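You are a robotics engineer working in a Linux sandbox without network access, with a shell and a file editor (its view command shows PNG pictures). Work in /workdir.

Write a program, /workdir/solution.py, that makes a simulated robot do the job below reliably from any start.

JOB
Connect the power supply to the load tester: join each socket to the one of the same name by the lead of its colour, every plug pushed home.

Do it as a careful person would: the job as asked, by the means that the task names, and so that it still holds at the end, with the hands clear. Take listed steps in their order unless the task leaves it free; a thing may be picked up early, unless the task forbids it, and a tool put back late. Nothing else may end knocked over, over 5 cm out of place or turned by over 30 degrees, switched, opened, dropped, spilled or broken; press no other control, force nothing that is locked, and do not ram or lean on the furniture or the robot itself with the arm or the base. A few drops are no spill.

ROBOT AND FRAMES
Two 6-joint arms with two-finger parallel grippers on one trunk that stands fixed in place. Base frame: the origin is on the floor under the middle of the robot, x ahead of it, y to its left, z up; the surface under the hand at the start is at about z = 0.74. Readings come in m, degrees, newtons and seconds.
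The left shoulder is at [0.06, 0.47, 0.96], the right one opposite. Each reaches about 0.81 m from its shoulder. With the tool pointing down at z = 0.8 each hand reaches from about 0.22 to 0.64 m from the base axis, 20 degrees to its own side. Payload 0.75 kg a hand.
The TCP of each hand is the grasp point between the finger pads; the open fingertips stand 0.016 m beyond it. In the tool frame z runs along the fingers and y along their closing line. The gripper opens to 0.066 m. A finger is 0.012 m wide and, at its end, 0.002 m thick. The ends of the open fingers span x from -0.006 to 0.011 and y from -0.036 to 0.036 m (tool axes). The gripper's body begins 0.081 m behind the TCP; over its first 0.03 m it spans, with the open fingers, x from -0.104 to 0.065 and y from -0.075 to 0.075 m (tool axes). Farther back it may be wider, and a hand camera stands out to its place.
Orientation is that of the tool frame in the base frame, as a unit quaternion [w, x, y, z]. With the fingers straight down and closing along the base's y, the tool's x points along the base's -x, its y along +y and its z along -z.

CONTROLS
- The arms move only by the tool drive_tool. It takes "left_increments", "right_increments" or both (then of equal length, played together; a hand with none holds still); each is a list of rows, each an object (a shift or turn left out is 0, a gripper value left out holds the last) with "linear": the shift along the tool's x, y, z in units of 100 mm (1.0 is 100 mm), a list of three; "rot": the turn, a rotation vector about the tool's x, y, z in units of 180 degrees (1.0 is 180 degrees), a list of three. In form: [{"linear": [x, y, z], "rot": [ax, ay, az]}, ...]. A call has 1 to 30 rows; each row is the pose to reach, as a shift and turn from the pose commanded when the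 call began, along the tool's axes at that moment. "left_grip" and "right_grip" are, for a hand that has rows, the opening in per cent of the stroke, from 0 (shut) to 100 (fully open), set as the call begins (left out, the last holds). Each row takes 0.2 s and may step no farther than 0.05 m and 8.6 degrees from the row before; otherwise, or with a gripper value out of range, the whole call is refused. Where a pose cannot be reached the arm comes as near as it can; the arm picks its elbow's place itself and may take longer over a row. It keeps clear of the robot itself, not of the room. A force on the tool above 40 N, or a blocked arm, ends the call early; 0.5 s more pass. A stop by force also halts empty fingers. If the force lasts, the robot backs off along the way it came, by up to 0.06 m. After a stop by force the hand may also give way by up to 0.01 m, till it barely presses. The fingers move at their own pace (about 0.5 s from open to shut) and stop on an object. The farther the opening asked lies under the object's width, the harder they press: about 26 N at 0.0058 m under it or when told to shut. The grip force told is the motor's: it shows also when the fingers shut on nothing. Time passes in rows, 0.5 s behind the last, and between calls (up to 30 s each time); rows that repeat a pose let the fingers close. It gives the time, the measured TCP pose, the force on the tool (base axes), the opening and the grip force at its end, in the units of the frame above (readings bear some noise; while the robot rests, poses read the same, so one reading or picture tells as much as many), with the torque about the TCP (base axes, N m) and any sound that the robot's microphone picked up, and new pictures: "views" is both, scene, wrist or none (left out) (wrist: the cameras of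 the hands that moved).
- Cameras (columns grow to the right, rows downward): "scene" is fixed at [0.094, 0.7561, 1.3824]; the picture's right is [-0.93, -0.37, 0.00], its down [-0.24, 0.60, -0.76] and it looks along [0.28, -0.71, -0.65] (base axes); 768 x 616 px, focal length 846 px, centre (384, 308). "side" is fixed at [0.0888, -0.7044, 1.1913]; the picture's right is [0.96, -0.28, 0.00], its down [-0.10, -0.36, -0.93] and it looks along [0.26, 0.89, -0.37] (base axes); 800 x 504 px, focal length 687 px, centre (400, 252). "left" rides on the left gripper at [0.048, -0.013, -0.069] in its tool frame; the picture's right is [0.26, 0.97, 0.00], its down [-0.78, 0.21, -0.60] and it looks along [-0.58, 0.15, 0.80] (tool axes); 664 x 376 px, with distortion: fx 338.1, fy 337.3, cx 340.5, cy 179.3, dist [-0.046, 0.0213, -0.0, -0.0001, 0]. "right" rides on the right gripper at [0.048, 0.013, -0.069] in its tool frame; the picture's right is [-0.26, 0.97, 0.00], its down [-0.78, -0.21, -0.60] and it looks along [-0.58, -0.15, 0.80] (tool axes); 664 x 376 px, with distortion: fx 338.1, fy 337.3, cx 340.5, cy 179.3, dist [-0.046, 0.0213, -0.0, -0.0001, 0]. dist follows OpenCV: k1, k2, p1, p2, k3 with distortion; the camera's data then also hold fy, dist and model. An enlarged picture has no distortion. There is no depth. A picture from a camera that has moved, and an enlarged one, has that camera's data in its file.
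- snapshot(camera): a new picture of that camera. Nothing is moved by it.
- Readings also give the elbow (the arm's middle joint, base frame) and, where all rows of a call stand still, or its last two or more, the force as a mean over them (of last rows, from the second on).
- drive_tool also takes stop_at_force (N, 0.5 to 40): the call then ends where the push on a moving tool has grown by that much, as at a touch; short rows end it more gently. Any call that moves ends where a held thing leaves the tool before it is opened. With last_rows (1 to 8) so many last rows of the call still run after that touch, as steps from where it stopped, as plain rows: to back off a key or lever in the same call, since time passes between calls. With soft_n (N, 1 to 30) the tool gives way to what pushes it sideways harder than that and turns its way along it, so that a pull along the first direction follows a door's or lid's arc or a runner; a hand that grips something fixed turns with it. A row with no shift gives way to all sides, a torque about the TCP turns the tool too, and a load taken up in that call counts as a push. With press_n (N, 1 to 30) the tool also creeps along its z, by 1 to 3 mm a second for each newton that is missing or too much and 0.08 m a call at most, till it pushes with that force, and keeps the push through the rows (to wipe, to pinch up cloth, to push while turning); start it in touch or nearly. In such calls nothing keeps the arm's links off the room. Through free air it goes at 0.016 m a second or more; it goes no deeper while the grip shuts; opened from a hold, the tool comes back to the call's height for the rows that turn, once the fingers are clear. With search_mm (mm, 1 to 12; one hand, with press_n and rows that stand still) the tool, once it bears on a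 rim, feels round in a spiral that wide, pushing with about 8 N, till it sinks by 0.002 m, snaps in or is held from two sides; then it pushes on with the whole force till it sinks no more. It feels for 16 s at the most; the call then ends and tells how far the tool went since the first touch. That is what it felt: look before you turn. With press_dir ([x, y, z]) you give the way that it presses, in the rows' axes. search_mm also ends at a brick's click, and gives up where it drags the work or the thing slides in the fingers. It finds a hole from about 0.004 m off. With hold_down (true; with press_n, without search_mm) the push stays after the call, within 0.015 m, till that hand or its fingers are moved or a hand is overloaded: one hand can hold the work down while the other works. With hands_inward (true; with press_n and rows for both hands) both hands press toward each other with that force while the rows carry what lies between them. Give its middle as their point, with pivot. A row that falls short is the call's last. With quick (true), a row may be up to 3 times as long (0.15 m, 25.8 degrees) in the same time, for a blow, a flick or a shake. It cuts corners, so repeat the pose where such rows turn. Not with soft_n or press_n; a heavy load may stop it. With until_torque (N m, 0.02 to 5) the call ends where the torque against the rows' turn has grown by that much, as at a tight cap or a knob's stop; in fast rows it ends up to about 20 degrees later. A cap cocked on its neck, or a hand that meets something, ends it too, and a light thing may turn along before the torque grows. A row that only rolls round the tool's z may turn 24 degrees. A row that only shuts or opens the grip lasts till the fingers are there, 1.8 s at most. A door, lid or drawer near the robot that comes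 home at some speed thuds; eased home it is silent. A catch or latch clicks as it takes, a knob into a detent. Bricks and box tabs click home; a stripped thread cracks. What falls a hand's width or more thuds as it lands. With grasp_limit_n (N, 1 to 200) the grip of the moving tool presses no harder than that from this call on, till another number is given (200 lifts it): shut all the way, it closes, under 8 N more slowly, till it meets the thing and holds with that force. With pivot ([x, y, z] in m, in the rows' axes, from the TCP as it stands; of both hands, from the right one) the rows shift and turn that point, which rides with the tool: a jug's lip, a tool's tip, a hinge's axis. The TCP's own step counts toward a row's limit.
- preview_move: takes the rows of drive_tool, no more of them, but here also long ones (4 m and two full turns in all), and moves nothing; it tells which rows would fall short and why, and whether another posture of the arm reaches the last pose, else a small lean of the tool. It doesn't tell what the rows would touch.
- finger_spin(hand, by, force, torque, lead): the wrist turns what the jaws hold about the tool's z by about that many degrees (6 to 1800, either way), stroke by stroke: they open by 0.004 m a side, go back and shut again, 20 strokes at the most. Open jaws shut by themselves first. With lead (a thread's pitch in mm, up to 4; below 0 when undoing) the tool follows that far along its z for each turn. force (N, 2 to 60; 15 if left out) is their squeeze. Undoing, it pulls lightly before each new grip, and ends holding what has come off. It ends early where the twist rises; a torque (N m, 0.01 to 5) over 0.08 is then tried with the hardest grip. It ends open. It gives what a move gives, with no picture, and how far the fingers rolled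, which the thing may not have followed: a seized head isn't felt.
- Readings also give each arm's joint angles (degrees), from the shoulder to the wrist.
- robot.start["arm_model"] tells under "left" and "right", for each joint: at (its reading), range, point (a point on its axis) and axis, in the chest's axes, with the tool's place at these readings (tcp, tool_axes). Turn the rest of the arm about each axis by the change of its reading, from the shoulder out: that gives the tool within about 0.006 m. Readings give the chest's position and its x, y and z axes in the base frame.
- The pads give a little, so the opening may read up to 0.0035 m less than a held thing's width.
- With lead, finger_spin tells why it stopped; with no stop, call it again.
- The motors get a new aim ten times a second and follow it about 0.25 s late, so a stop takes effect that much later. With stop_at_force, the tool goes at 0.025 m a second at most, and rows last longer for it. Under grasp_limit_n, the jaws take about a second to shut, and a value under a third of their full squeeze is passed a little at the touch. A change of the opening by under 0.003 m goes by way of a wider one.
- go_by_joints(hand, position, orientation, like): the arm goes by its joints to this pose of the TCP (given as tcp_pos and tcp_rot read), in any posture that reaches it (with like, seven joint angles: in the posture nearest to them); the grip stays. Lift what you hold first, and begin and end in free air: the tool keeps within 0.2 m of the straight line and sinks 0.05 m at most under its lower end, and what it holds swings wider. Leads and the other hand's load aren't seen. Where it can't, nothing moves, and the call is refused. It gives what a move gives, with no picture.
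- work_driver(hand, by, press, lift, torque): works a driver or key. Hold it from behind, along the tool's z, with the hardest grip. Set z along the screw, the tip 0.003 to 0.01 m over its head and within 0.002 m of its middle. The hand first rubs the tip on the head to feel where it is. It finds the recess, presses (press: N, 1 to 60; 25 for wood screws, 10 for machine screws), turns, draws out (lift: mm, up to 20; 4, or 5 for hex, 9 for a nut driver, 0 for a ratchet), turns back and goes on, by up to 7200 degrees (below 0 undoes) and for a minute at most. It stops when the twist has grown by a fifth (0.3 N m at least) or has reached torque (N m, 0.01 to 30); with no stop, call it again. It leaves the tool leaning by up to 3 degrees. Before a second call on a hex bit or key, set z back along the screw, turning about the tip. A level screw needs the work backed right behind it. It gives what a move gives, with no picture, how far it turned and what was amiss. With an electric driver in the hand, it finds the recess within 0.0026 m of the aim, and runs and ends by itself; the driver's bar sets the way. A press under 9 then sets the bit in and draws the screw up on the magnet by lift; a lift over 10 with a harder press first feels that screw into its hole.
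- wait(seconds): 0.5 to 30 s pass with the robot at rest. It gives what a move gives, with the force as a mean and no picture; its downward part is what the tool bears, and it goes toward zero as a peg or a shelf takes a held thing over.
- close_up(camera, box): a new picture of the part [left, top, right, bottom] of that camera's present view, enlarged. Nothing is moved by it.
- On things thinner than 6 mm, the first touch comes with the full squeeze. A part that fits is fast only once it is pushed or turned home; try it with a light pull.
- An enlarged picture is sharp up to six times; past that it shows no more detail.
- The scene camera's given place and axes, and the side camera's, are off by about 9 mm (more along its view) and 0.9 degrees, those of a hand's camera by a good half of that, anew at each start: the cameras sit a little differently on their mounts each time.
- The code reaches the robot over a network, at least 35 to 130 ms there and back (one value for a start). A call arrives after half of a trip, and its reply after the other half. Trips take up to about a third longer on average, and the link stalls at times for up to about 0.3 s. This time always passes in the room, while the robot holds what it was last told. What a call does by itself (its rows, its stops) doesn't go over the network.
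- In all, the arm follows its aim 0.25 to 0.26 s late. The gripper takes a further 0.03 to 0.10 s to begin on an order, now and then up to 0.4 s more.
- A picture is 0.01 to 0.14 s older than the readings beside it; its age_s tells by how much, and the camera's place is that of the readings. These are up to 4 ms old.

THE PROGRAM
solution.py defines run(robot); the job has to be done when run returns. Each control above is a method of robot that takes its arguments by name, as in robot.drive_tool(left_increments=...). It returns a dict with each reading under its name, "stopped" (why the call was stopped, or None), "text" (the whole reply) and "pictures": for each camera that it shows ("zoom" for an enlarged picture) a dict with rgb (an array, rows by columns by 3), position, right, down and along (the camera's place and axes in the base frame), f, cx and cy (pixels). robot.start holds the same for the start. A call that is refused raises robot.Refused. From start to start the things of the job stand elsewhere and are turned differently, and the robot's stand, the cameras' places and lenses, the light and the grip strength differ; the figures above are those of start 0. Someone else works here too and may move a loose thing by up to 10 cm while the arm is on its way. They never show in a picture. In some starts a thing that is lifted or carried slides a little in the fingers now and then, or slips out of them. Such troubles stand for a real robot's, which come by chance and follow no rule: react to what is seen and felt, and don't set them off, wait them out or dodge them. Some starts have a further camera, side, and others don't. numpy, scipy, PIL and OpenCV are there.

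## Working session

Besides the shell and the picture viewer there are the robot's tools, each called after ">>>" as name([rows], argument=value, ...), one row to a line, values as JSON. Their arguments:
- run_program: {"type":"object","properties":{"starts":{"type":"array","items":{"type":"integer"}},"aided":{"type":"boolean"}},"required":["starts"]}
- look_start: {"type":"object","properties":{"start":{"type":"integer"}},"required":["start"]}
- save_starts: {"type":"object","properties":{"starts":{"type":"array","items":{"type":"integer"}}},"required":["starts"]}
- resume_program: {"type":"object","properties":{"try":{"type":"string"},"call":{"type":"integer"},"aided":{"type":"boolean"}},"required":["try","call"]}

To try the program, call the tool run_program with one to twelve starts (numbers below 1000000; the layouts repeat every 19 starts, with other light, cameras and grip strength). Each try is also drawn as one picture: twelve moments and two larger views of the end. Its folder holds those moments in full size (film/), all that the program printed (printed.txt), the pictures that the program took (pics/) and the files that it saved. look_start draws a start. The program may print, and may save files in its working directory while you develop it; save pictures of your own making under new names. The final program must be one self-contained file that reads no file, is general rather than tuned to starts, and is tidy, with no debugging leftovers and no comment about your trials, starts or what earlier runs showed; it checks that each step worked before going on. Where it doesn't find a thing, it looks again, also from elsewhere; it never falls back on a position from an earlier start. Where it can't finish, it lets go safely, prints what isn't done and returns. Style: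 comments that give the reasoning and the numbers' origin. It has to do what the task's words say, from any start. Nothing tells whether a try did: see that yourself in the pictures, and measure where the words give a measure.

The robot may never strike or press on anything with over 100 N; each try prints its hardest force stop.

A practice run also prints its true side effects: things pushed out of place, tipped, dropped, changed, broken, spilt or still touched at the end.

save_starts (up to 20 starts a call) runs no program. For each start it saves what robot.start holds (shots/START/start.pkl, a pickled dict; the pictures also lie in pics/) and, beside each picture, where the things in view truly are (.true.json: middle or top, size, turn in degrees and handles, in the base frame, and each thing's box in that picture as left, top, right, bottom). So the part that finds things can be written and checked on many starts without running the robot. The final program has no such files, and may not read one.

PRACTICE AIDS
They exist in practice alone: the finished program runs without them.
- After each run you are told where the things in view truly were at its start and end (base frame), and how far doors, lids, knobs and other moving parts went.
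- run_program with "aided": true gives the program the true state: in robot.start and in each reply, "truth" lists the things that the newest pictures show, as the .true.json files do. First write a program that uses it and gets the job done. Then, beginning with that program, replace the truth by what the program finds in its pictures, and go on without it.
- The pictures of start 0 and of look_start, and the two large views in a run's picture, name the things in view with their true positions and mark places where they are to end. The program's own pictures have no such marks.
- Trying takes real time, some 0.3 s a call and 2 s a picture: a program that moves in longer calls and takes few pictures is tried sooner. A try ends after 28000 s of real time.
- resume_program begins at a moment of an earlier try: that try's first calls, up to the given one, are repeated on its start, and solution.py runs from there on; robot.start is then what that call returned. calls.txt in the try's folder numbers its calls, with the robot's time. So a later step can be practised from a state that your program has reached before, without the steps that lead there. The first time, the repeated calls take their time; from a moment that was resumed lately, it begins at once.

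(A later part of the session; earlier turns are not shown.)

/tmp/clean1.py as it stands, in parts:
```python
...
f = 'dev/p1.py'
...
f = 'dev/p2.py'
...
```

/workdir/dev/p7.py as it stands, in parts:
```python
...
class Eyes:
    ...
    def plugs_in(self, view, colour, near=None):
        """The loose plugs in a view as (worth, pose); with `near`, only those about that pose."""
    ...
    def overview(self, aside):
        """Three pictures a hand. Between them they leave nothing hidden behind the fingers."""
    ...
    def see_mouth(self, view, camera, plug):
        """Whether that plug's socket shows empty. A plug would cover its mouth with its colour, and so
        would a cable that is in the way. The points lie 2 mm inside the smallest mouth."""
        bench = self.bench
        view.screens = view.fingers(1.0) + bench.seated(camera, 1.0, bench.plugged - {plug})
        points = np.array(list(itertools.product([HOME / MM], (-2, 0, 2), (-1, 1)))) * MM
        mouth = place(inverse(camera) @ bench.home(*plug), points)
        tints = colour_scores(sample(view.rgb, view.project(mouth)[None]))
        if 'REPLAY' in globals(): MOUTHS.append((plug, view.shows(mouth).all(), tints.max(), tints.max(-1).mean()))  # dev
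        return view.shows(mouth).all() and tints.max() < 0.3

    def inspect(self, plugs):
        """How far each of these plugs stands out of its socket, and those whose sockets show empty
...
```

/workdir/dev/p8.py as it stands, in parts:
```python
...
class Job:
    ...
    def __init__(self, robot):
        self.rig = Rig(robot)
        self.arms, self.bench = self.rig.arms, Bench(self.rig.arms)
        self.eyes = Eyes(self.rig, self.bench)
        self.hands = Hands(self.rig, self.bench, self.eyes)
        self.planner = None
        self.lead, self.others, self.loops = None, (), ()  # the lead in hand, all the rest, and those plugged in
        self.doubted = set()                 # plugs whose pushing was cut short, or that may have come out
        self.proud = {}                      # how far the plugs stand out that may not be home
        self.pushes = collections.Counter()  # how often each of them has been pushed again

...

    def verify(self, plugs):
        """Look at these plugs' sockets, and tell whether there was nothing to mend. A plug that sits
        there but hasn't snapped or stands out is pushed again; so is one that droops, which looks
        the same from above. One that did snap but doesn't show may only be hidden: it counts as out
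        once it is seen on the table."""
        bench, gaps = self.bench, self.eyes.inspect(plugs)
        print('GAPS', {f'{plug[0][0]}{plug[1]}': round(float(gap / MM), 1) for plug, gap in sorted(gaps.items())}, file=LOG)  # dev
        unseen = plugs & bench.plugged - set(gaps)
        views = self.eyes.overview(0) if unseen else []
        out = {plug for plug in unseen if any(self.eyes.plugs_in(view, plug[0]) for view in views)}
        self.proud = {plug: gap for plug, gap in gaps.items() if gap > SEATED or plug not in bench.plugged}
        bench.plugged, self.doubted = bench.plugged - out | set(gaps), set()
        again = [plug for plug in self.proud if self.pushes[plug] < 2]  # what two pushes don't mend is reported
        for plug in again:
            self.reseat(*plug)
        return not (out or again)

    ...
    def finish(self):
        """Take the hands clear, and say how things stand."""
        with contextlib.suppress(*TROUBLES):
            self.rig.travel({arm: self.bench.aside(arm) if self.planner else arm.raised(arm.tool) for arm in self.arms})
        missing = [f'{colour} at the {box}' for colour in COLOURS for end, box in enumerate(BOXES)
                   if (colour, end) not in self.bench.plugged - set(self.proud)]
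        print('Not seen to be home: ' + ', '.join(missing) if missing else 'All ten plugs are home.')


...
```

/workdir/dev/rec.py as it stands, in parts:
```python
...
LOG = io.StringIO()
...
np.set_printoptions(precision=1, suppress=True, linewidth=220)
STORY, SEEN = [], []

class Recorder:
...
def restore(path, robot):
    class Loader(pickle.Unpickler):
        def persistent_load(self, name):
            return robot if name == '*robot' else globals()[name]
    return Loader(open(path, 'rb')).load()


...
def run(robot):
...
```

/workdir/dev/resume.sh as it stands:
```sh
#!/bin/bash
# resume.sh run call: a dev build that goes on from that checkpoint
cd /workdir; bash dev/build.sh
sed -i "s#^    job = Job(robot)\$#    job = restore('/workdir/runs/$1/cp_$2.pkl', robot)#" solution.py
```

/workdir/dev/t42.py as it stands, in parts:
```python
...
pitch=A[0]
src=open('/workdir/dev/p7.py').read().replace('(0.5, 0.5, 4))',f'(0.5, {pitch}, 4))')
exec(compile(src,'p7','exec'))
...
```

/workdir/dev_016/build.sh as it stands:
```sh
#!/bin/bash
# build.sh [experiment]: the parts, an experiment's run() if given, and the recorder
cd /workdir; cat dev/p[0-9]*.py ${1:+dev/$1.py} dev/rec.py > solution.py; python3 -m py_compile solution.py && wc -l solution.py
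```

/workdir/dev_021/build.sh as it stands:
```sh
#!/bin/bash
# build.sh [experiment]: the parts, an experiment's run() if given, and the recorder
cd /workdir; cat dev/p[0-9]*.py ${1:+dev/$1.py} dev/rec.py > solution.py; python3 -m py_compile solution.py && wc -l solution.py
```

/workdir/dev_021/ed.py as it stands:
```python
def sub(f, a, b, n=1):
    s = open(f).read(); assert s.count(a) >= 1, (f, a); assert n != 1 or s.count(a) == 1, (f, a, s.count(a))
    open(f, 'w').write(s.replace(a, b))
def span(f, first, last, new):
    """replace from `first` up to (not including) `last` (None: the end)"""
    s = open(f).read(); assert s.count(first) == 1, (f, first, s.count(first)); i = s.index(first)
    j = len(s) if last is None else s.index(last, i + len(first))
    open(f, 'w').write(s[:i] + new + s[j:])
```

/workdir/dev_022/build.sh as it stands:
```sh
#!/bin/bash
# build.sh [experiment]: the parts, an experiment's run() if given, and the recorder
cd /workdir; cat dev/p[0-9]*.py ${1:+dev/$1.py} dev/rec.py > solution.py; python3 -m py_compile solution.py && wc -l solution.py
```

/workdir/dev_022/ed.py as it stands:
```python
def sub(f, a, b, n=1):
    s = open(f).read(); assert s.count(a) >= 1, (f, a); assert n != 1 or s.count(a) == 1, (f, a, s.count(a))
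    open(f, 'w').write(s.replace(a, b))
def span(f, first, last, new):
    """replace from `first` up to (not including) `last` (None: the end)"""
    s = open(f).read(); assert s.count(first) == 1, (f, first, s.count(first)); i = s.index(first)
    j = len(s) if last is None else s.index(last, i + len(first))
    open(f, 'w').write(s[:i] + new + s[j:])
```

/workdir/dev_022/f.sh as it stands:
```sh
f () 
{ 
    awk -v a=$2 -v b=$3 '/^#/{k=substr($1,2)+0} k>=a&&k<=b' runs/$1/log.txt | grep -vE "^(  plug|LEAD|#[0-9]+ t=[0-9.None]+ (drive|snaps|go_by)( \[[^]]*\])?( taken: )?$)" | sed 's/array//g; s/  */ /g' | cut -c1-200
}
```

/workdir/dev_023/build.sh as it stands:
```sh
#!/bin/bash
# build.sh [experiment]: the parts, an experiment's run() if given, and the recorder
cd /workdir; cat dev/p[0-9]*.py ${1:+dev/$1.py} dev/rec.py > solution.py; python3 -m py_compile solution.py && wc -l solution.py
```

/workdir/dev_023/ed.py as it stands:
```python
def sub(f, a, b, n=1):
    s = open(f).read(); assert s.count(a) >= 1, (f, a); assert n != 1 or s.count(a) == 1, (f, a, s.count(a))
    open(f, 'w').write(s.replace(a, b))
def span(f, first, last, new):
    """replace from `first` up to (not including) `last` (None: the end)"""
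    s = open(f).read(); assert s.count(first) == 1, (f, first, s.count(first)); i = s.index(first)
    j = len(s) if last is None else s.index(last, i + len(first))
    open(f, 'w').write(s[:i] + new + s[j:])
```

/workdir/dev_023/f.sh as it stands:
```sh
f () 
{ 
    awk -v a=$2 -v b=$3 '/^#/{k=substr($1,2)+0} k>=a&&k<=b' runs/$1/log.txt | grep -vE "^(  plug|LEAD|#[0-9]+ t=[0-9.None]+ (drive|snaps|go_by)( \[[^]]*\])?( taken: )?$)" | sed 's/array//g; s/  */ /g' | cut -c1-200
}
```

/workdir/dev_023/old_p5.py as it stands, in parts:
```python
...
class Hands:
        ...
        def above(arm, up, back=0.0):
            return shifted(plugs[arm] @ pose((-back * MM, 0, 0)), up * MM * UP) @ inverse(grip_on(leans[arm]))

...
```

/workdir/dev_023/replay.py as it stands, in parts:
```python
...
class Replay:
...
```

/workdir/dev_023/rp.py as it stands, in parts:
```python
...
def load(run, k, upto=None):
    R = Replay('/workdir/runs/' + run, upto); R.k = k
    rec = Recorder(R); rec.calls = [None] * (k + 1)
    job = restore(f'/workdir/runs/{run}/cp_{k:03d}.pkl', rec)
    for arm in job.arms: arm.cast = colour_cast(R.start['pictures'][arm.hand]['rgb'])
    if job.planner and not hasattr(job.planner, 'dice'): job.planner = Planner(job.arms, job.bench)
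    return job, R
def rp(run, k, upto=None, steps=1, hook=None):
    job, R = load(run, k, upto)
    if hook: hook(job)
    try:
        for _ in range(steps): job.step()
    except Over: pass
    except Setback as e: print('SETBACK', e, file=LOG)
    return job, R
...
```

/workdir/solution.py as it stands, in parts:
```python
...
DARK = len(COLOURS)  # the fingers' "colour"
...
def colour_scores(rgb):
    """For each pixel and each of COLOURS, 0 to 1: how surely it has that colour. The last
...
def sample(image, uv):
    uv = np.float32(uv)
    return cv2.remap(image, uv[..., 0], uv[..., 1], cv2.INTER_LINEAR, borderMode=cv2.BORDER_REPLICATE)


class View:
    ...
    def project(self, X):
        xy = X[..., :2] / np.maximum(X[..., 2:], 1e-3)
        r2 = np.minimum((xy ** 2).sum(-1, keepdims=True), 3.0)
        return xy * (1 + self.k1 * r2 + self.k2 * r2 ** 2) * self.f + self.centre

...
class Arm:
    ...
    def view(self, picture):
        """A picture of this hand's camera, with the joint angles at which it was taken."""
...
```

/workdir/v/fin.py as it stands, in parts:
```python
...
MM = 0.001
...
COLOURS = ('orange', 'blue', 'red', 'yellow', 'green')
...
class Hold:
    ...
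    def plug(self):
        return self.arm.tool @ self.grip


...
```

```bash
cd /workdir; export OMP_NUM_THREADS=1 OPENBLAS_NUM_THREADS=1; sed -i 's/^STORY, SEEN = \[\], \[\]/STORY, SEEN, MOUTHS = [], [], []/' dev/rec.py; python3 - <<'E'
import sys; sys.path.insert(0,'dev')
from ed import *
span('dev/p8.py','    def verify(self, plugs):',"        self.proud = {plug: gap for",'''    def verify(self, plugs):
        """Look at these plugs' sockets, and tell whether there was nothing to mend. A plug that sits
        there but hasn't snapped or stands out is pushed again; so is one that droops, which looks
        the same from above. One that did snap but doesn't show may only be hidden: it counts as out
        once its socket is seen empty, or it is seen on the table."""
        bench, (gaps, empty) = self.bench, self.eyes.inspect(plugs)
        print('GAPS', {f'{plug[0][0]}{plug[1]}': round(float(gap / MM), 1) for plug, gap in sorted(gaps.items())}, empty, file=LOG)  # dev
        self.hidden = plugs & bench.plugged - set(gaps) - empty
        views = self.eyes.overview(0) if self.hidden else []
        out = empty & bench.plugged
        out |= {plug for plug in self.hidden if any(self.eyes.plugs_in(view, plug[0]) for view in views)}
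''')
sub('dev/p8.py',"""        self.proud = {}                      # how far""","""        self.hidden = set()                  # plugs that didn't show in their sockets at the last look
        self.proud = {}                      # how far""")
sub('dev/p8.py',"self.bench.plugged - set(self.proud)]","self.bench.plugged - set(self.proud) - self.hidden]")
E
cat > dev/t43.py <<'E'
"""t43.py run[:cp]...: the mouths at an inspection"""
import sys; A=sys.argv[1:]; sys.argv=['x']; exec(open('/workdir/dev/rp.py').read())
for a in A:
    run,*k=a.split(':')
    k=int(k[0]) if k else max(int(f[-7:-4]) for f in glob.glob(f'runs/{run}/cp_*.pkl')); MOUTHS.clear()
    job,R=load(run,k) if run[:3]!='028' else (None,None)
    if job is None:
        R=Replay('/workdir/runs/'+run); R.k=k; rec=Recorder(R); rec.calls=[None]*(k+1); job=restore(f'/workdir/runs/{run}/cp_{k:03d}.pkl',rec)
    res=None
    try: res=job.eyes.inspect({(c,e) for c in COLOURS for e in (0,1)})
    except Over: pass
    print(a,res and res[1],end=' ')
    for p in sorted({m[0] for m in MOUTHS}):
        print(f"{p[0][0]}{p[1]}",'/'.join(f'{m[2]:.1f}' if m[1] else '-' for m in MOUTHS if m[0]==p),end='  ')
    print(flush=True)
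E
(python3 dev/t43.py 028_start1005:0 028_start1005:38 028_start1005:90 028_start1005:158 028_start1005:185 > v/a.txt 2>&1 & python3 dev/t43.py $(cd runs; ls -d 026_*) > v/b.txt 2>&1; wait); cat v/a.txt v/b.txt
```

```text
028_start1005:0 set() b0 1.6/1.6/1.6/1.6  b1 1.0/1.0/1.0/1.0  g0 1.5/1.3/-/1.6  g1 1.1/1.6/1.6/1.2  o0 -/1.4/1.2/-  o1 -/1.6/1.6/1.6  r0 1.2/1.3/-/1.2  r1 1.0/-/1.0/1.0  y0 1.0/1.0/1.0/-  y1 1.0/1.0/1.0/1.0  
028_start1005:38 set() b0 1.6/1.6/1.6/1.6  b1 1.0/1.0/1.0/1.0  g0 1.6/1.3/-/1.6  g1 1.1/1.6/1.6/1.2  o0 -/1.5/1.3/-  o1 1.6/1.6/1.6/1.6  r0 1.3/1.2/-/1.2  r1 1.0/-/1.0/1.0  y0 1.0/1.0/1.0/-  y1 0.6/1.0/0.9/0.7  
028_start1005:90 set() b0 1.6/1.4/1.5/1.6  b1 1.6/1.6/1.6/1.6  g0 1.4/1.2/-/1.6  g1 1.6/1.6/1.6/1.6  o0 -/1.4/1.2/-  o1 -/1.0/1.0/1.0  r0 1.2/1.6/-/1.4  r1 1.0/-/1.0/1.0  y0 1.0/1.0/1.0/-  y1 1.6/1.6/1.6/1.6  
028_start1005:158 set() b0 1.6/1.4/1.6/1.6  b1 1.6/1.6/1.6/1.6  g0 1.5/1.2/-/1.5  g1 1.1/1.6/1.6/1.2  o0 -/1.3/1.3/-  o1 -/1.0/1.0/1.0  r0 1.3/1.6/-/1.3  r1 1.0/-/1.0/1.0  y0 1.0/1.0/1.0/-  y1 1.0/1.0/1.0/1.0  
028_start1005:185 set() b0 1.6/1.5/1.5/1.6  b1 1.6/1.6/1.6/1.6  g0 1.5/1.2/-/1.5  g1 1.2/1.6/1.6/1.1  o0 -/1.5/1.2/-  o1 -/1.0/1.0/1.0  r0 1.2/1.6/-/1.3  r1 1.0/-/1.0/1.0  y0 1.0/1.0/1.0/-  y1 1.0/1.0/1.0/1.0  
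026_start1005 set() b0 1.6/1.5/1.6  b1 1.0/1.0/1.0  g0 1.4/1.3/-  g1 1.1/1.6/1.6  o0 -/1.4/1.4  o1 -/1.0/1.0  r0 1.2/1.2/1.4  r1 1.0/-/1.0  y0 1.0/1.0/1.0  y1 1.0/1.0/1.0  
026_start1010 set() b0 1.2/1.1  b1 1.0/1.0  g0 1.0/1.0  g1 1.0/1.6  o0 -/1.0  o1 1.0/1.0  r0 1.0/-  r1 1.0/1.0  y0 1.0/1.0  y1 1.0/1.0  
026_start1011 set() b0 1.5/1.4  b1 1.0/1.1  g0 1.2/1.0  g1 1.1/1.6  o0 -/1.2  o1 -/1.0  r0 1.2/-  r1 1.0/-  y0 1.0/1.0  y1 1.0/1.0  
026_start1013 set() b0 1.5/1.3  b1 1.0/1.0  g0 1.3/1.0  g1 1.0/1.5  o0 -/1.2  o1 -/1.0  r0 1.0/1.1  r1 1.0/-  y0 1.0/1.0  y1 1.0/1.0  
026_start1020 set() b0 1.6/1.2  b1 1.0/1.0  g0 1.2/1.0  g1 1.0/1.6  o0 -/1.2  o1 -/-  r0 1.0/1.0  r1 1.0/-  y0 1.0/1.0  y1 1.0/1.0  
026_start1026 set() b0 1.6/1.6/1.6  b1 1.1/1.2/1.2  g0 1.5/1.2/-  g1 1.3/1.6/1.6  o0 -/1.4/1.4  o1 -/-/1.1  r0 1.5/-/-  r1 1.1/-/1.2  y0 1.0/1.0/1.0  y1 1.0/1.0/1.0  
026_start1031 set() b0 1.6/1.6  b1 1.0/1.0  g0 1.6/1.3  g1 1.1/1.5  o0 -/1.5  o1 -/-  r0 1.5/1.4  r1 1.0/-  y0 1.1/1.0  y1 1.0/1.0  
026_start1039 set() b0 1.6/1.6  b1 1.0/1.0  g0 1.2/1.0  g1 1.3/1.6  o0 -/1.3  o1 -/1.0  r0 1.4/-  r1 1.0/-  y0 1.0/1.0  y1 1.0/1.0  
026_start1040 set() b0 1.6/-  b1 1.0/1.2  g0 1.3/1.2  g1 1.4/1.6  o0 -/1.1  o1 -/1.0  r0 1.2/-  r1 1.1/-  y0 1.0/1.0  y1 1.0/1.0  
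026_start1041 set() b0 1.6/1.6  b1 1.0/1.0  g0 1.4/1.3  g1 1.1/1.6  o0 -/1.4  o1 -/1.0  r0 1.4/-  r1 1.0/1.0  y0 1.0/1.0  y1 1.0/1.0  
026_start41 set() b0 1.6/1.6  b1 1.1/1.1  g0 1.5/1.4  g1 1.5/1.6  o0 -/1.5  o1 -/1.0  r0 1.4/-  r1 1.1/-  y0 1.0/1.0  y1 1.0/1.0  
026_start51 set() b0 1.6/1.6  b1 1.0/1.1  g0 1.4/1.1  g1 1.3/1.6  o0 -/1.6  o1 -/-  r0 1.5/-  r1 1.1/-  y0 1.0/1.0  y1 1.0/1.0  
```

```bash
cd /workdir; export OMP_NUM_THREADS=1 OPENBLAS_NUM_THREADS=1; grep -n "^def colour_scores" -A24 solution.py; python3 - <<'E'
import sys; sys.path.insert(0,'dev')
from ed import *
sub('dev/p7.py',"tints = colour_scores(sample(view.rgb, view.project(mouth)[None]))\n","tints = colour_scores(sample(view.rgb, view.project(mouth)[None]))[..., :DARK]\n")
E
(python3 dev/t43.py 028_start1005:0 028_start1005:38 028_start1005:90 028_start1005:158 028_start1005:185 > v/a.txt 2>&1 & python3 dev/t43.py $(cd runs; ls -d 026_*) > v/b.txt 2>&1; wait); cat v/a.txt v/b.txt
```

```text
343:def colour_scores(rgb):
344-    """For each pixel and each of COLOURS, 0 to 1: how surely it has that colour. The last
345-    score is darkness, as a logarithm, so that its steps don't depend on the exposure."""
346-    hsv = cv2.cvtColor(np.float32(rgb) / 255, cv2.COLOR_RGB2HSV)
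347-    # The cream noses are saturated by up to a quarter, and in near black the hue is only grain.
348-    vivid = np.clip((hsv[..., 1] - 0.24) / 0.16, 0, 1) * np.clip((hsv[..., 1] * hsv[..., 2] - 0.04) / 0.04, 0, 1)
349-    scores = []
350-    for colour in COLOURS:
351-        hue, spread = HUES[colour]
352-        off = np.abs((hsv[..., 0] - hue + 180) % 360 - 180)
353-        scores.append(vivid * np.clip((spread - off) / 4 + 0.5, 0, 1))
354-    return np.stack(scores + [-np.log(np.clip(hsv[..., 2], 0.2, 0.6))], -1)
355-
356-
357-def colour_cast(rgb):
358-    """A camera's gain for red, green and blue, from a picture that mostly shows the grey table:
359-    the middling tint of what is neither dark, nor blown out, nor more coloured than a cast can make it."""
360-    pixels = np.float32(rgb).reshape(-1, 3)
361-    high, low = pixels.max(1), pixels.min(1)
362-    grey = pixels[(high > 70) & (high < 250) & (low > 0.62 * high)]
363-    return np.median(grey / grey.mean(1, keepdims=True), 0) if len(grey) else np.ones(3)
364-
365-
366-def sample(image, uv):
367-    uv = np.float32(uv)
028_start1005:0 {('orange', 1)} b0 1.0/1.0/1.0/1.0  b1 1.0/1.0/1.0/1.0  g0 1.0/1.0/-/1.0  g1 1.0/1.0/1.0/1.0  o0 -/1.0/1.0/-  o1 -/0.0/0.0/0.0  r0 1.0/1.0/-/1.0  r1 1.0/-/1.0/1.0  y0 1.0/1.0/1.0/-  y1 1.0/1.0/1.0/1.0  
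028_start1005:38 {('orange', 1), ('yellow', 1)} b0 1.0/1.0/1.0/1.0  b1 1.0/1.0/1.0/1.0  g0 1.0/1.0/-/1.0  g1 1.0/1.0/1.0/1.0  o0 -/1.0/1.0/-  o1 0.0/0.0/0.0/0.0  r0 1.0/1.0/-/1.0  r1 1.0/-/1.0/1.0  y0 1.0/1.0/1.0/-  y1 0.0/0.0/0.0/0.0  
028_start1005:90 {('green', 1), ('yellow', 1), ('blue', 1)} b0 1.0/1.0/1.0/1.0  b1 0.0/0.0/0.0/0.0  g0 1.0/1.0/-/1.0  g1 0.1/0.0/0.0/0.0  o0 -/1.0/1.0/-  o1 -/1.0/1.0/1.0  r0 1.0/1.0/-/1.0  r1 1.0/-/1.0/1.0  y0 1.0/1.0/1.0/-  y1 0.0/0.0/0.0/0.0  
028_start1005:158 {('blue', 1)} b0 1.0/1.0/1.0/1.0  b1 0.0/0.0/0.0/0.0  g0 1.0/1.0/-/1.0  g1 1.0/1.0/1.0/1.0  o0 -/1.0/1.0/-  o1 -/1.0/1.0/1.0  r0 1.0/1.0/-/1.0  r1 1.0/-/1.0/1.0  y0 1.0/1.0/1.0/-  y1 1.0/1.0/1.0/1.0  
028_start1005:185 {('blue', 1)} b0 1.0/1.0/1.0/1.0  b1 0.0/0.0/0.0/0.0  g0 1.0/1.0/-/1.0  g1 1.0/1.0/1.0/1.0  o0 -/1.0/1.0/-  o1 -/1.0/1.0/1.0  r0 1.0/1.0/-/1.0  r1 1.0/-/1.0/1.0  y0 1.0/1.0/1.0/-  y1 1.0/1.0/1.0/1.0  
026_start1005 set() b0 1.0/1.0/1.0  b1 1.0/1.0/1.0  g0 1.0/1.0/-  g1 1.0/1.0/1.0  o0 -/1.0/1.0  o1 -/1.0/1.0  r0 1.0/1.0/1.0  r1 1.0/-/1.0  y0 1.0/1.0/1.0  y1 1.0/1.0/1.0  
026_start1010 set() b0 1.0/1.0  b1 1.0/1.0  g0 1.0/1.0  g1 1.0/1.0  o0 -/1.0  o1 1.0/1.0  r0 1.0/-  r1 1.0/1.0  y0 1.0/1.0  y1 1.0/1.0  
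026_start1011 set() b0 1.0/1.0  b1 1.0/1.0  g0 1.0/1.0  g1 1.0/1.0  o0 -/1.0  o1 -/1.0  r0 1.0/-  r1 1.0/-  y0 1.0/1.0  y1 1.0/1.0  
026_start1013 set() b0 1.0/1.0  b1 1.0/1.0  g0 1.0/1.0  g1 1.0/1.0  o0 -/1.0  o1 -/1.0  r0 1.0/1.0  r1 1.0/-  y0 1.0/1.0  y1 1.0/1.0  
026_start1020 set() b0 1.0/1.0  b1 1.0/1.0  g0 1.0/1.0  g1 1.0/1.0  o0 -/1.0  o1 -/-  r0 1.0/1.0  r1 1.0/-  y0 1.0/1.0  y1 1.0/1.0  
026_start1026 set() b0 1.0/1.0/1.0  b1 1.0/1.0/1.0  g0 1.0/1.0/-  g1 1.0/1.0/1.0  o0 -/1.0/1.0  o1 -/-/1.0  r0 1.0/-/-  r1 1.0/-/1.0  y0 1.0/1.0/1.0  y1 1.0/1.0/1.0  
026_start1031 set() b0 1.0/1.0  b1 1.0/1.0  g0 1.0/1.0  g1 1.0/1.0  o0 -/1.0  o1 -/-  r0 1.0/1.0  r1 1.0/-  y0 1.0/1.0  y1 1.0/1.0  
026_start1039 set() b0 1.0/1.0  b1 1.0/1.0  g0 1.0/1.0  g1 1.0/1.0  o0 -/1.0  o1 -/1.0  r0 1.0/-  r1 1.0/-  y0 1.0/1.0  y1 1.0/1.0  
026_start1040 set() b0 1.0/-  b1 1.0/1.0  g0 1.0/1.0  g1 1.0/1.0  o0 -/1.0  o1 -/1.0  r0 1.0/-  r1 1.0/-  y0 1.0/1.0  y1 1.0/1.0  
026_start1041 set() b0 1.0/1.0  b1 1.0/1.0  g0 1.0/1.0  g1 1.0/1.0  o0 -/1.0  o1 -/1.0  r0 1.0/-  r1 1.0/1.0  y0 1.0/1.0  y1 1.0/1.0  
026_start41 set() b0 1.0/1.0  b1 1.0/1.0  g0 1.0/1.0  g1 1.0/1.0  o0 -/1.0  o1 -/1.0  r0 1.0/-  r1 1.0/-  y0 1.0/1.0  y1 1.0/1.0  
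026_start51 set() b0 1.0/1.0  b1 1.0/1.0  g0 1.0/1.0  g1 1.0/1.0  o0 -/1.0  o1 -/-  r0 1.0/-  r1 1.0/-  y0 1.0/1.0  y1 1.0/1.0  
```

```bash
cd /workdir; bash dev/resume.sh 026_start1005 325
```

```text
2374 solution.py
```

>>> resume_program(try="026_start1005", call=325, aided=true)

```text
start 1005: the program ran to its end; ended at 2538 s after 291 calls; force stops 0; side effects: none; picture: runs/029_start1005/film.png
truly, at the start (base frame, m): orange test lead middle [0.228, -0.103, 0.744]; orange block plug middle [0.218, 0.118, 0.746], turned -3.0 degrees; orange block plug middle [0.24, -0.323, 0.746], turned 178.0 degrees; blue test lead middle [0.277, -0.05, 0.745]; blue block plug middle [0.296, 0.166, 0.746], turned 5.0 degrees; blue block plug middle [0.201, -0.255, 0.747], turned 153.0 degrees; red test lead middle [0.334, -0.11, 0.744]; red block plug middle [0.317, 0.11, 0.746], turned 6.0 degrees; red block plug middle [0.363, -0.329, 0.746], turned -167.0 degrees; yellow test lead middle [0.378, -0.02, 0.744]; yellow block plug middle [0.384, 0.201, 0.746], turned -3.0 degrees; yellow block plug middle [0.386, -0.241, 0.746], turned -176.0 degrees; green test lead middle [0.436, -0.089, 0.744]; green block plug middle [0.411, 0.131, 0.746], turned 6.0 degrees; green block plug middle [0.46, -0.308, 0.746], turned -174.0 degrees; one key cap middle [0.5, 0.388, 0.754], turned -90.0 degrees
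truly, at the end (base frame, m): orange test lead middle [0.351, 0.03, 0.757]; orange block plug middle [0.456, 0.141, 0.767], turned -89.0 degrees; orange block plug middle [0.457, -0.077, 0.768], turned -90.0 degrees; blue test lead middle [0.365, -0.052, 0.756]; blue block plug middle [0.456, 0.089, 0.766], turned -88.0 degrees; blue block plug middle [0.456, -0.182, 0.768], turned -87.0 degrees; red test lead middle [0.379, -0.117, 0.754]; red block plug middle [0.457, 0.043, 0.766], turned -90.0 degrees; red block plug middle [0.457, -0.277, 0.768], turned -90.0 degrees; yellow test lead middle [0.352, -0.009, 0.771]; yellow block plug middle [0.457, 0.109, 0.802], turned -90.0 degrees; yellow block plug middle [0.429, -0.174, 0.779], turned -126.0 degrees; green test lead middle [0.368, -0.077, 0.763]; green block plug middle [0.456, 0.065, 0.801], turned -89.0 degrees; green block plug middle [0.457, -0.226, 0.768], turned -92.0 degrees; one key cap middle [0.5, 0.388, 0.754], turned -90.0 degrees
d of the yellow lead.
Setback: there is no way to take hold of the yellow lead.
Setback: there is no way to take hold of the yellow lead.
Setback: there is no way to take hold of the yellow lead.
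Setback: there is no way to take hold of the yellow lead.
Setback: there is no way to take hold of the yellow lead.
Setback: there is no way to take hold of the yellow lead.
Setback: there is no way to take hold of the yellow lead.
Setback: there is no way to take hold of the yellow lead.
Setback: there is no way to take hold of the yellow lead.
Setback: there is no way to take hold of the yellow lead.
Setback: there is no way to take hold of the yellow lead.
Setback: there is no way to take hold of the yellow lead.
Setback: there is no way to take hold of the yellow lead.
Setback: there is no way to take hold of the yellow lead.
Setback: there is no way to take hold of the yellow lead.
Setback: there is no way to take hold of the yellow lead.
Setback: there is no way to take hold of the yellow lead.
Setback: there is no way to take hold of the yellow lead.
Setback: there is no way to take hold of the yellow lead.
Setback: there is no way to take hold of the yellow lead.
Setback: there is no way to take hold of the yellow lead.
Setback: there is no way to take hold of the yellow lead.
Setback: there is no way to take hold of the yellow lead.
Setback: there is no way to take hold of the yellow lead.
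Setback: there is no way to take hold of the yellow lead.
Setback: there is no way to take hold of the yellow lead.
Setback: there is no way to take hold of the yellow lead.
Setback: there is no way to take hold of the yellow lead.
Setback: there is no way to take hold of the yellow lead.
Setback: there is no way to take hold of the yellow lead.
Setback: there is no way to take hold of the yellow lead.
Setback: there is no way to take hold of the yellow lead.
Setback: there is no way to take hold of the yellow lead.
Setback: there is no way to take hold of the yellow lead.
Not seen to be home: yellow at the tester
o+@21 y+>@70 !70 y+>@75 !75 y+>@80 !80 y+>@85 !85 y+>@90 !90 y+>@95 !95 y+>@100 !100 y+>@105 !105 y+>@110 !110 y+>@115 !115 y+>@120 !120 y+>@125 !125 y+>@130 !130 y+>@135 !135 y+>@140 !140 y+>@145 !145 y+>@150 !150 y+@155 !157 y+@162 !164 y+@169 !171 y+@176 !178 y+@183 !185 y+@190 !192 y+@197 !199 y+@204 !206 y+@211 !213 y+@218 !220 y+@225 !227 y+@232 !234 y+@239 !241 y+@246 !248 y+@253 !255 y+@260 !262 y+@267 !269 y+@274 !276 y+@281 !283 y+@288 !290 t 2538.3
```

```bash
cd /workdir; source dev/f.sh; awk '/^#/{k=substr($1,2)+0} k>=60&&k<=76' runs/029_start1005/log.txt | grep -v "^inspect" | sed 's/array//g; s/  */ /g' | cut -c1-170 | head -50; ls runs/029_start1005/pics | sed -n 60,110p | grep png | tr '\n' ' '; cat dev/p5.py | head -5; wc -l dev/p*.py
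```

```text
#60 t=914.7 drive
push [9. 0. 0.] [ 6.4 0.6 -1.3] [-14.5 3.9 5.6] False
#61 t=916.5 drive
push [11. 0. 0.] [ 6.6 0.5 -1.4] [-18.7 7.3 6. ] False
#62 t=918.2 drive
push [13. 0. 0.] [ 7. 0.6 -1.5] [-19.8 6.3 5.1] False
#63 t=919.8 drive
push [0 0 0] [ 6.3 0.1 -1.3] [-0.3 -0.7 -3.5] False
#64 t=921.2 drive
#65 t=922.6 drive
#66 t=925.7 drive ['right', 'left']
#67 t=927.5 drive ['right', 'left']
#68 t=929.8 drive ['right', 'left']
 plug left yellow [444.1 113.3 746.5] 0.41 17 84 104
 plug left yellow [452.3 114.7 746.5] 0.43 11 64 105
 plug left yellow [463.5 111.3 746.5] 0.01 9 28 104
#69 t=946.5 drive
#70 t=None snaps ['right'] taken: 
LEAD yellow [True, False] [454.6 111.4 801.8 0.1 0. 0. ] [ 12.6 108.5 746.5 -179.9 0. 0. ]
PLAN y+> 11.65 y> y [454.6 111.4]
TAKE left 10.15 cable [36. 0. 6.5] (6, 0, 0)
SETBACK there is no way to take hold of the yellow lead
#71 t=964.4 drive ['right', 'left']
#72 t=966.2 drive ['right', 'left']
#73 t=968.6 drive ['right', 'left']
 plug left yellow [437.2 111.6 746.5] 0.38 17 94 105
 plug left yellow [443.6 112.7 746.5] 0.41 17 84 104
 plug left yellow [452.9 114.6 746.5] 0.4 14 63 103
 plug left yellow [460. 108.5 746.4] 0.03 12 34 104
 plug left yellow [444.9 98.7 746.5] 0.45 12 63 104
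 plug right yellow [ 452.7 -166.8 746.5] 0.44 30 63 105
#74 t=986.8 drive
#75 t=None snaps ['right'] taken: 
LEAD yellow [True, False] [454.6 111.4 801.8 0.1 0. 0. ] [ 12.6 108.5 746.5 -179.9 0. 0. ]
PLAN y+> 12.15 y> y [454.6 111.4]
TAKE left 10.15 cable [36. 0. 6.5] (6, 0, 0)
SETBACK there is no way to take hold of the yellow lead
#76 t=1003.1 drive ['right', 'left']
417_right.png 418_left.png 418_right.png 419_left.png 419_right.png 421_left.png 422_left.png 434_left.png 434_right.png 435_left.png 435_right.png 436_left.png 436_right.png 438_right.png 439_left.png 439_right.png 441_left.png 441_right.png 442_left.png 442_right.png 444_right.png 445_left.png 445_right.png 446_left.png 446_right.png 447_left.png 

# ---------------------------------------------------------------- the leads

ARC = np.linspace(0, CABLE, 81)  # a cable is kept as points 5 mm apart
   164 dev/p1.py
   385 dev/p2.py
    75 dev/p3.py
   395 dev/p4.py
   193 dev/p5.py
   365 dev/p6.py
   437 dev/p7.py
   250 dev/p8.py
     8 dev/pic.py
    28 dev/picsonly.py
  2300 total
```

```bash
cd /workdir; cat dev/p6.py
```

```text
# ---------------------------------------------------------------- taking hold
# Costs count in units of the bother of moving one lead aside.

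HOPELESS = 10.0  # the cost of what can't be done
RIDING = 4.0     # the cost of lifting a lead while another lies on it
DRAGGING = 3.0   # the cost of moving a lead by only one of its loose ends
PLAY_ROOM = 9 * MM  # by which the fingers open wider than what they close on


def stances(best, leans, rolls, reversals=(0,)):
    """Ways to set the hand on a lead as (cost, stance), the most natural first. A stance is the
    lean along the lead, the roll about it and the half turn that faces the hand the other way."""
    return sorted((0.08 * ((lean - best) / 14) ** 2 + 0.012 * abs(roll) + 0.15 * reverse / 180, (lean, roll, reverse))
                  for lean, roll, reverse in itertools.product(leans, rolls, reversals))


# To plug in, the fingers' front must clear the panel and the rear camera the table.
# On a cable they had better not lean: only one corner would reach down past its middle.
TO_PLUG = stances(22, (12, 18, 24, 30, 35), (0, -6, 6))
TO_SHIFT = stances(22, (-12, 0, 12, 24, 35), (0, -6, 6), (0, 180))
ON_CABLE = stances(4, (-12, 6, 20), (0, -12, 12, -18, 18, -24, 24, -35, 35), (0, 180))


class Station:
    """A place to hold a lead. T is where the fingertips go, with x towards the nearer plug's
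    nose; `plug` is that plug's pose from there, with the cable between them straight."""

    def __init__(self, lead, end, T, plug, width, cost):
        self.colour, self.end, self.T, self.plug = lead.colour, end, T, pose(np.array(plug) * MM)
        self.width, self.on_plug, self.cost = width, width > 2 * RADIUS, cost

    def settled(self, stance):
        """Closing on a plug takes the roll out: it lies flat against the fingers."""
        return (stance[0], 0, stance[2]) if self.on_plug else stance

    @functools.lru_cache(None)
    def ringed(self, loop):
        return loop.inside(self.T[:3, 3]) > 0

    @functools.lru_cache(None)
    def crowding(self, other):
        """The cost of another lead's nearness. The fingers thicken upwards by 0.42 mm a mm,
        and lean back over the cable by about as much again."""
        beads = place(inverse(self.T), other.beads)
        over = beads[:, 2] + RADIUS
        beads[:, 0] += np.clip(-beads[:, 0], 0, 0.45 * np.maximum(over, 0))
        out = np.abs(beads[:, :2]) - (6 * MM, (self.width + PLAY_ROOM) / 2 + 2.6 * MM)
        beside = norm(np.maximum(out, 0)) + np.minimum(out.max(1), 0) - RADIUS - 0.42 * np.maximum(over, 0)
        room = np.where(over > -1.5 * MM, beside, 1.0).min() - other.blur
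        return 2.5 * np.clip((2 * MM - room) / (7 * MM), 0, 1) ** 2


@functools.lru_cache(None)
def stations(lead, end):
    """Low on the plug's rear half, which alone is firm enough to plug in; high on it, above
    any cable alongside; and on the cable, with the tips right down at the table."""
    found = [Station(lead, end, lead.plugs[end] @ pose((-2 * MM, 0, up * MM)), (2, 0, -up), WIDTH[lead.colour] * MM,
                     cost if lead.found[end] else HOPELESS) for up, cost in ((-2, 0.0), (1.6, 0.4))]
    cable = lead.cable[::1 - 2 * end]
    for k in range(3, 16, 4):
        way = cable[k - 2] - cable[k + 2]
        T = pose((*cable[k, :2], TABLE), turned(np.arctan2(way[1], way[0])))
        found.append(Station(lead, end, T, ((TAIL + ARC[k]) / MM, 0, 6.5), 2 * RADIUS, 0.1 + 3 * ARC[k]))
    return found


def hand_in(stance):
    """The tool's pose in a Station's frame."""
    lean, roll, reverse = np.array(stance) * DEG
    R = turned(reverse, 0, roll) @ tool_axes(lean)
    return pose(-R @ TIP, R)


class Hold:
    """One arm's way of holding one end of a lead."""

    def __init__(self, arm, station, stance):
        self.arm, self.station, self.colour, self.end = arm, station, station.colour, station.end
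        self.T, self.hand = station.T, hand_in(stance)
        self.grip = inverse(hand_in(station.settled(stance))) @ station.plug  # the plug's pose in the tool frame
        self.opening = station.width + PLAY_ROOM
        self.stance = stance  # dev

    def backed(self, distance):
        """The tool's pose, drawn back along the fingers from the grasp."""
        return self.T @ self.hand @ pose((0, 0, -distance))

    def carrying(self, plug):
        """The tool's pose that has the plug at this pose."""
        return plug @ inverse(self.grip)

    @property
    def plug(self):
        return self.arm.tool @ self.grip


def cramp(arm, bench, T, opening):
    """The cost of a tool pose for being near a joint's end, a box, the table or the robot's deck.
    It sets in at 9 degrees and 8 mm, about twice what an arm strays on the move."""
    q = arm.joints_for(T)
    margin = -1 if q is None else arm.chain.margin(q)
    if margin < 1 * DEG:
        return HOPELESS
    points = hand_points(round(opening, 3))
    room = min(bench.room(place(T, points)), (place(T, points)[:, 2] - TABLE).min() + 14 * MM)
    for tool in (T, arm.chain.forward(q)):
        X = place(tool, points)
        room = min(room, np.maximum(X[:, 0] - DECK_X, X[:, 2] - DECK_Z).min() + 1 * MM)
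    if room < 1 * MM:
        return HOPELESS
    return 0.4 * max(1 - margin / (9 * DEG), 0) + max(1 - room / (8 * MM), 0) ** 2


@functools.lru_cache(None)
def bump(spot, other):
    """The cost of another lead where one is laid down. It should lie flat, off the plugs and
    the loops, with room for the fingers to let go. On a landing a plug may stray by a centimetre."""
    cost = sum(0.5 * stations(spot, end)[0].crowding(other) for end in spot.ends)
    if len(spot.ends) == 1:
        axis = place(spot.plugs[spot.ends[0]], [(x, 0, 0) for x in (-TAIL, 0, NOSE)])
        gap = other.tree.query(axis[:, :2])[0].min() - WIDTH[spot.colour] / 2 * MM
        return cost + 0.8 * np.clip((22 * MM - gap) / (15 * MM), 0, 1)
    crossings = other.crossings(spot)
    return cost + (0.2 if other.ends else 0.6) * (len(crossings) > 0) + 0.8 * (crossings >= len(ARC)).any()


def cheapest(options):
    return min(options, key=lambda option: option[0])


# ---------------------------------------------------------------- the plan

# A plug in the supply's upper row bars the fingers from the two sockets below it.
AFTER = {'orange': (), 'blue': (), 'red': (), 'yellow': ('orange', 'blue'), 'green': ('blue', 'red')}


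class Planner:
    """Chooses the next lead to plug in, or to lay aside so that the others can be. A pile is a
    tuple of loose Leads from the bottom up; loops are the Leads that are plugged in. A plan is a
    list of steps, each a colour and the spot to lay that lead in, or None to plug it in.
    An option is a cost with the arm, the Station and the stance for a Hold."""

    def __init__(self, arms, bench):
        self.arms, self.bench = arms, bench
        self.loops = {colour: Lead(colour, [bench.home(colour, end) for end in (0, 1)], ends=(), blur=4 * MM)
                      for colour in COLOURS}
        self.misses = []                     # (colour, place) of each hold that has failed
        self.shifts = collections.Counter()  # how often each lead has been laid aside
        self.plan, self.dice = [], random.Random(0)

    @functools.lru_cache(None)
    def tightness(self, arm, station, stance):
        """The cost of the hand's pose at a station, and on the way to it and back."""
        T, opening = station.T @ hand_in(stance), station.width + PLAY_ROOM
        cost = cramp(arm, self.bench, T, opening)
        return cost if cost >= HOPELESS else cost + cramp(arm, self.bench, T @ pose((0, 0, -0.04)), opening)

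    @functools.lru_cache(None)
    def twists(self, arm, station, stance):
        """The last joint's angles at a station and high above it."""
        T = station.T @ hand_in(stance)
        return [q[5] for q in map(arm.joints_for, (T, arm.raised(T))) if q is not None]

    @functools.lru_cache(None)
    def option(self, arm, station, goal, firm=False):
        """The cheapest option at a station that also lets the arm bring that to the station `goal`,
        without its last joint having to go round past its end. A firm one will do for plugging in."""
        best = np.inf, None
        for cost, stance in TO_PLUG if firm else TO_SHIFT if station.on_plug else ON_CABLE:
            if cost >= best[0]:
                break
            first, last = (arm, station, stance), (arm, goal, station.settled(stance))
            cost += self.tightness(*first)
            if cost < min(best[0], HOPELESS):
                cost += self.tightness(*last)
            if cost < min(best[0], HOPELESS):
                cost += HOPELESS * (np.ptp(self.twists(*first) + self.twists(*last)) > np.pi)
            best = cheapest([best, (cost, stance)])
        return best[0], arm, station, best[1]

    def snag(self, station, others):
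        """A station's own cost, and what other leads and failed holds add to it. One miss
        may be chance; several at one place are not."""
        misses = sum(colour == station.colour and math.dist(point, station.T[:3, 3]) < 15 * MM
                     for colour, point in self.misses)
        return station.cost + 0.25 * misses ** 2 + sum(map(station.crowding, others))

    @functools.lru_cache(None)
    def plugger(self, colour, end):
        """The arm that plugs this end in: its own side's, unless the socket is too far for it."""
        home = stations(self.loops[colour], end)[0]
        own = self.arms[end]
        return min(self.arms, key=lambda arm: 0.7 * (arm is not own) + self.option(arm, home, home, True)[0])

    def handed_over(self, lead, end):
        """Whether an end is first laid down for the other arm, while that one plugs its own in."""
        return len(lead.ends) == 2 and self.plugger(lead.colour, end) is not self.arms[end]

    def firm_hold(self, lead, end, others=()):
        """The option for plugging an end in, by the arm that has to do so."""
        station, home = stations(lead, end)[0], stations(self.loops[lead.colour], end)[0]
        cost, *way = self.option(self.plugger(lead.colour, end), station, home, True)
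        return cost + self.snag(station, others), *way

    def loose_hold(self, lead, end, arm, others, spot):
        """The cheapest option that will do to move an end to a spot. A hand that comes down
        inside a loop can't take the lead out from under it."""
        best, loops = (np.inf,), [other for other in others if not other.ends]
        for station, goal in zip(stations(lead, end), stations(spot, end)):
            if station.cost < best[0]:
                snag = self.snag(station, others) + DRAGGING * any(map(station.ringed, loops))
                if snag < best[0]:
                    cost, *way = self.option(arm, station, goal)
                    best = cheapest([best, (snag + cost, *way)])
        return best

    def shift_holds(self, lead, others, spot):
        """The options for laying a lead in a spot: a single end is for either arm, and of two
        ends the dearer is left to drag if it costs more than that."""
        if len(lead.ends) == 1:
            return [cheapest(self.loose_hold(lead, *lead.ends, arm, others, spot) for arm in self.arms)]
        options = [self.loose_hold(lead, end, arm, others, spot) for end, arm in enumerate(self.arms)]
        return options if max(option[0] for option in options) < DRAGGING else [cheapest(options)]

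    def plug_holds(self, lead, others):
        """The options for plugging a lead in, and the (cost, Lead) of the landing if it needs one."""
        options, landing = [], (0.0, None)
        for end in lead.ends:
            if self.handed_over(lead, end):
                landing = cheapest((cost + self.snag(stations(spot, end)[0], ()) + self.uneven(spot, others), spot)
                                   for spot, cost in self.landings(lead.colour, end).items())
                options.append(self.loose_hold(lead, end, self.arms[end], others, landing[1]))
            else:
                options.append(self.firm_hold(lead, end, others))
        return options, landing

    @functools.lru_cache(None)
    def landings(self, colour, end):
        """Where a loose end can be laid while the other is plugged in, as Leads with their costs.
        The springy cable stays put only in the shape that a push on its tip alone would give it,
        Euler's elastica, and only if that bends by about a right angle."""
        root, side, length, found = self.bench.home(colour, 1 - end), 1 - 2 * end, CABLE + TAIL, {}
        for bend in np.arange(85, 116, 5) * DEG:
            m = np.sin(bend / 2) ** 2
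            out, across = 2 * ellipe(m) / ellipk(m) - 1, 2 * np.sqrt(m) / ellipk(m)
            tip = place(root, (-TAIL - length * out, side * length * across, 0))
            plug = pose((*tip[:2], LYING), turned(side * (np.pi - bend)))
            spot = Lead(colour, [plug, root][::side], ends=(end,), blur=6 * MM)
            station, home = stations(spot, end)[0], stations(self.loops[colour], end)[0]
            cost = self.option(self.plugger(colour, end), station, home, True)[0]
            found[spot] = cost + 0.2 * ((bend / DEG - 100) / 15) ** 2
        return found

    @functools.lru_cache(None)
    def spots(self, colour, ends):
        """Where a lead may be laid: on a landing, if one end is in, else in a straight lane. The
        gripper's rail, 75 mm to either side, has to clear the deck. The table ends about 5 cm
        beyond the tester, so no plug is laid farther than 3 cm beyond that."""
        if len(ends) == 1:
            return list(self.landings(colour, *ends))
        corner = self.bench.boxes['tester'][1, 3] - BOXES['tester'][1] / 2 * MM
        return [Lead(colour, straight(x, corner + within + CABLE / 2 + TAIL), blur=3 * MM)
                for x in np.arange(DECK_X + 0.082, self.bench.wall - 0.06, 0.012)
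                for within in (-0.025, 0.005, 0.035, 0.07)]

    def uneven(self, spot, others):
        return sum(bump(spot, other) for other in others)

    @functools.lru_cache(None)
    def trapped(self, lead, loop):
        """The cost of getting a lead out from under a loop: more where that passes low over it,
        near the panels, and most where it rings a plug in."""
        crossings = lead.beads[lead.crossings(loop)]
        ringed = sum(np.clip(loop.inside(T[:3, 3]) / 0.015 + 1, 0, 1) for T in lead.plugs)
        return 3.0 * ringed + 0.25 * (len(crossings) > 0) + 0.7 * (crossings[:, 0] > self.bench.wall - 0.06).any()

    def outcome(self, pile, loops, colour, spot):
        """A step's cost, and the pile and the loops after it. A lead that has been begun is
        finished before the next is laid over it, and one that lies on a lifted lead rides along."""
        k = next((k for k, lead in enumerate(pile) if lead.colour == colour), None)
        if k is None or spot and spot.ends != pile[k].ends:
            return np.inf, pile, loops
        lead, rest = pile[k], pile[:k] + pile[k + 1:]
        cost = sum(RIDING for other in pile[k + 1:] if len(lead.crossings(other)))
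        cost += sum(self.trapped(lead, loop) for loop in loops if len(lead.ends) == 2)
        if spot:
            options = self.shift_holds(lead, rest + loops, spot)
            # A lead gets dearer each time it is moved, so that none goes to and fro for ever.
            cost += (1 + 0.5 * self.shifts[colour] + DRAGGING * (len(lead.ends) - len(options))
                     + self.uneven(spot, rest + loops))
            return cost + sum(option[0] for option in options), rest + (spot,), loops
        plugged = {loop.colour for loop in loops}
        begun = any(len(other.ends) == 1 for other in rest)
        if len(lead.ends) == 2 and (begun or not plugged.issuperset(AFTER[colour])):
            return np.inf, pile, loops
        options, landing = self.plug_holds(lead, rest + loops)
        more = tuple(self.loops[c] for c in COLOURS if c in plugged or c == colour)
        return cost + landing[0] + sum(option[0] for option in options), rest, more

    def untwisting(self, lead, twists, leads):
        """Neither of two twisted leads can be lifted off the other, till one's upper end has been laid
        across it. Gives the cheapest (cost, Lead, spot, option) for that, if this lead is in a twist."""
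        ways = [(np.inf,)]
        for (mover, end, other, dives), gap in itertools.product(twists, (0.025, 0.04, 0.055)):
            spot = mover.swung(end, other, dives, gap) if lead in (mover, other) else None
            # The plug has to land clear of the boxes, and where the deck lets a hand take it again.
            if spot and self.bench.room(spot.tops[end]) > 0.015 and spot.plugs[end][0, 3] > DECK_X + 0.06:
                others = [item for item in leads if item is not mover]
                option = cheapest(self.loose_hold(mover, end, arm, others, spot) for arm in self.arms)
                cost = option[0] + self.uneven(spot, others) + 0.5 * self.shifts[mover.colour] + 0.02 / gap
                ways.append((cost, mover, spot, option))
        return cheapest(ways) if cheapest(ways)[0] < HOPELESS else None

    def varied(self, plan, pile):
        """A plan with a random change or a few: a step moved, or a shift added, dropped or sent elsewhere."""
        plan, dice = list(plan), self.dice
        k, lead, luck = dice.randrange(len(plan)), dice.choice(pile), dice.random()
        colour, spot = plan[k]
        if luck < 0.25 or not spot and luck < 0.6:
            plan.insert(dice.randrange(len(plan)), plan.pop(k))
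        elif not spot:
            plan.insert(dice.randint(0, k), (lead.colour, dice.choice(self.spots(lead.colour, lead.ends))))
        elif luck < 0.4:
            del plan[k]
        else:
            plan[k] = colour, dice.choice(self.spots(colour, spot.ends))
        return self.varied(plan, pile) if dice.random() < 0.3 else plan

    def next_step(self, pile, loops):
        """The first step of the cheapest plan that simulated annealing finds, or None. It sets
        out from the last plan, so that the steps don't go round in circles."""
        outcome = functools.lru_cache(None)(self.outcome)

        def price(plan, limit=np.inf):
            total, state = 0.0, (pile, loops)
            for step in plan:
                cost, *state = outcome(*state, *step)
                total += cost
                if total >= limit:
                    return np.inf
            return total

        there = {lead.colour for lead in pile + loops}
        in_turn = sorted(pile, key=lambda lead: (len(lead.ends), COLOURS.index(lead.colour)))
        plain = [(lead.colour, None) for lead in in_turn if there.issuperset(AFTER[lead.colour])]
        if not plain:
            return None
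        best = cheapest((price(plan), plan) for plan in (plain, self.plan, self.plan[1:]) if set(plain) <= set(plan))
        # Rounds set out from the best plan and afresh by turns. The dearer it is, the more may be fruitless.
        fruitless = 0
        while fruitless < min(1.5 * best[0], 12):
            before = best
            cost, plan = (price(plain), plain) if fruitless % 3 else best
            for heat in np.geomspace(1.5, 0.08, 4000):  # from more than a shift's cost to next to nothing
                other = self.varied(plan, pile)
                new = price(other, cost + heat * self.dice.expovariate(1))
                if new < np.inf:
                    cost, plan = new, other
                    best = cheapest([best, (cost, plan)])
            fruitless = fruitless + 1 if best[0] > before[0] - 0.1 else 0
        self.plan = best[1]
        self.last = best  # dev
        return self.plan[0]
```

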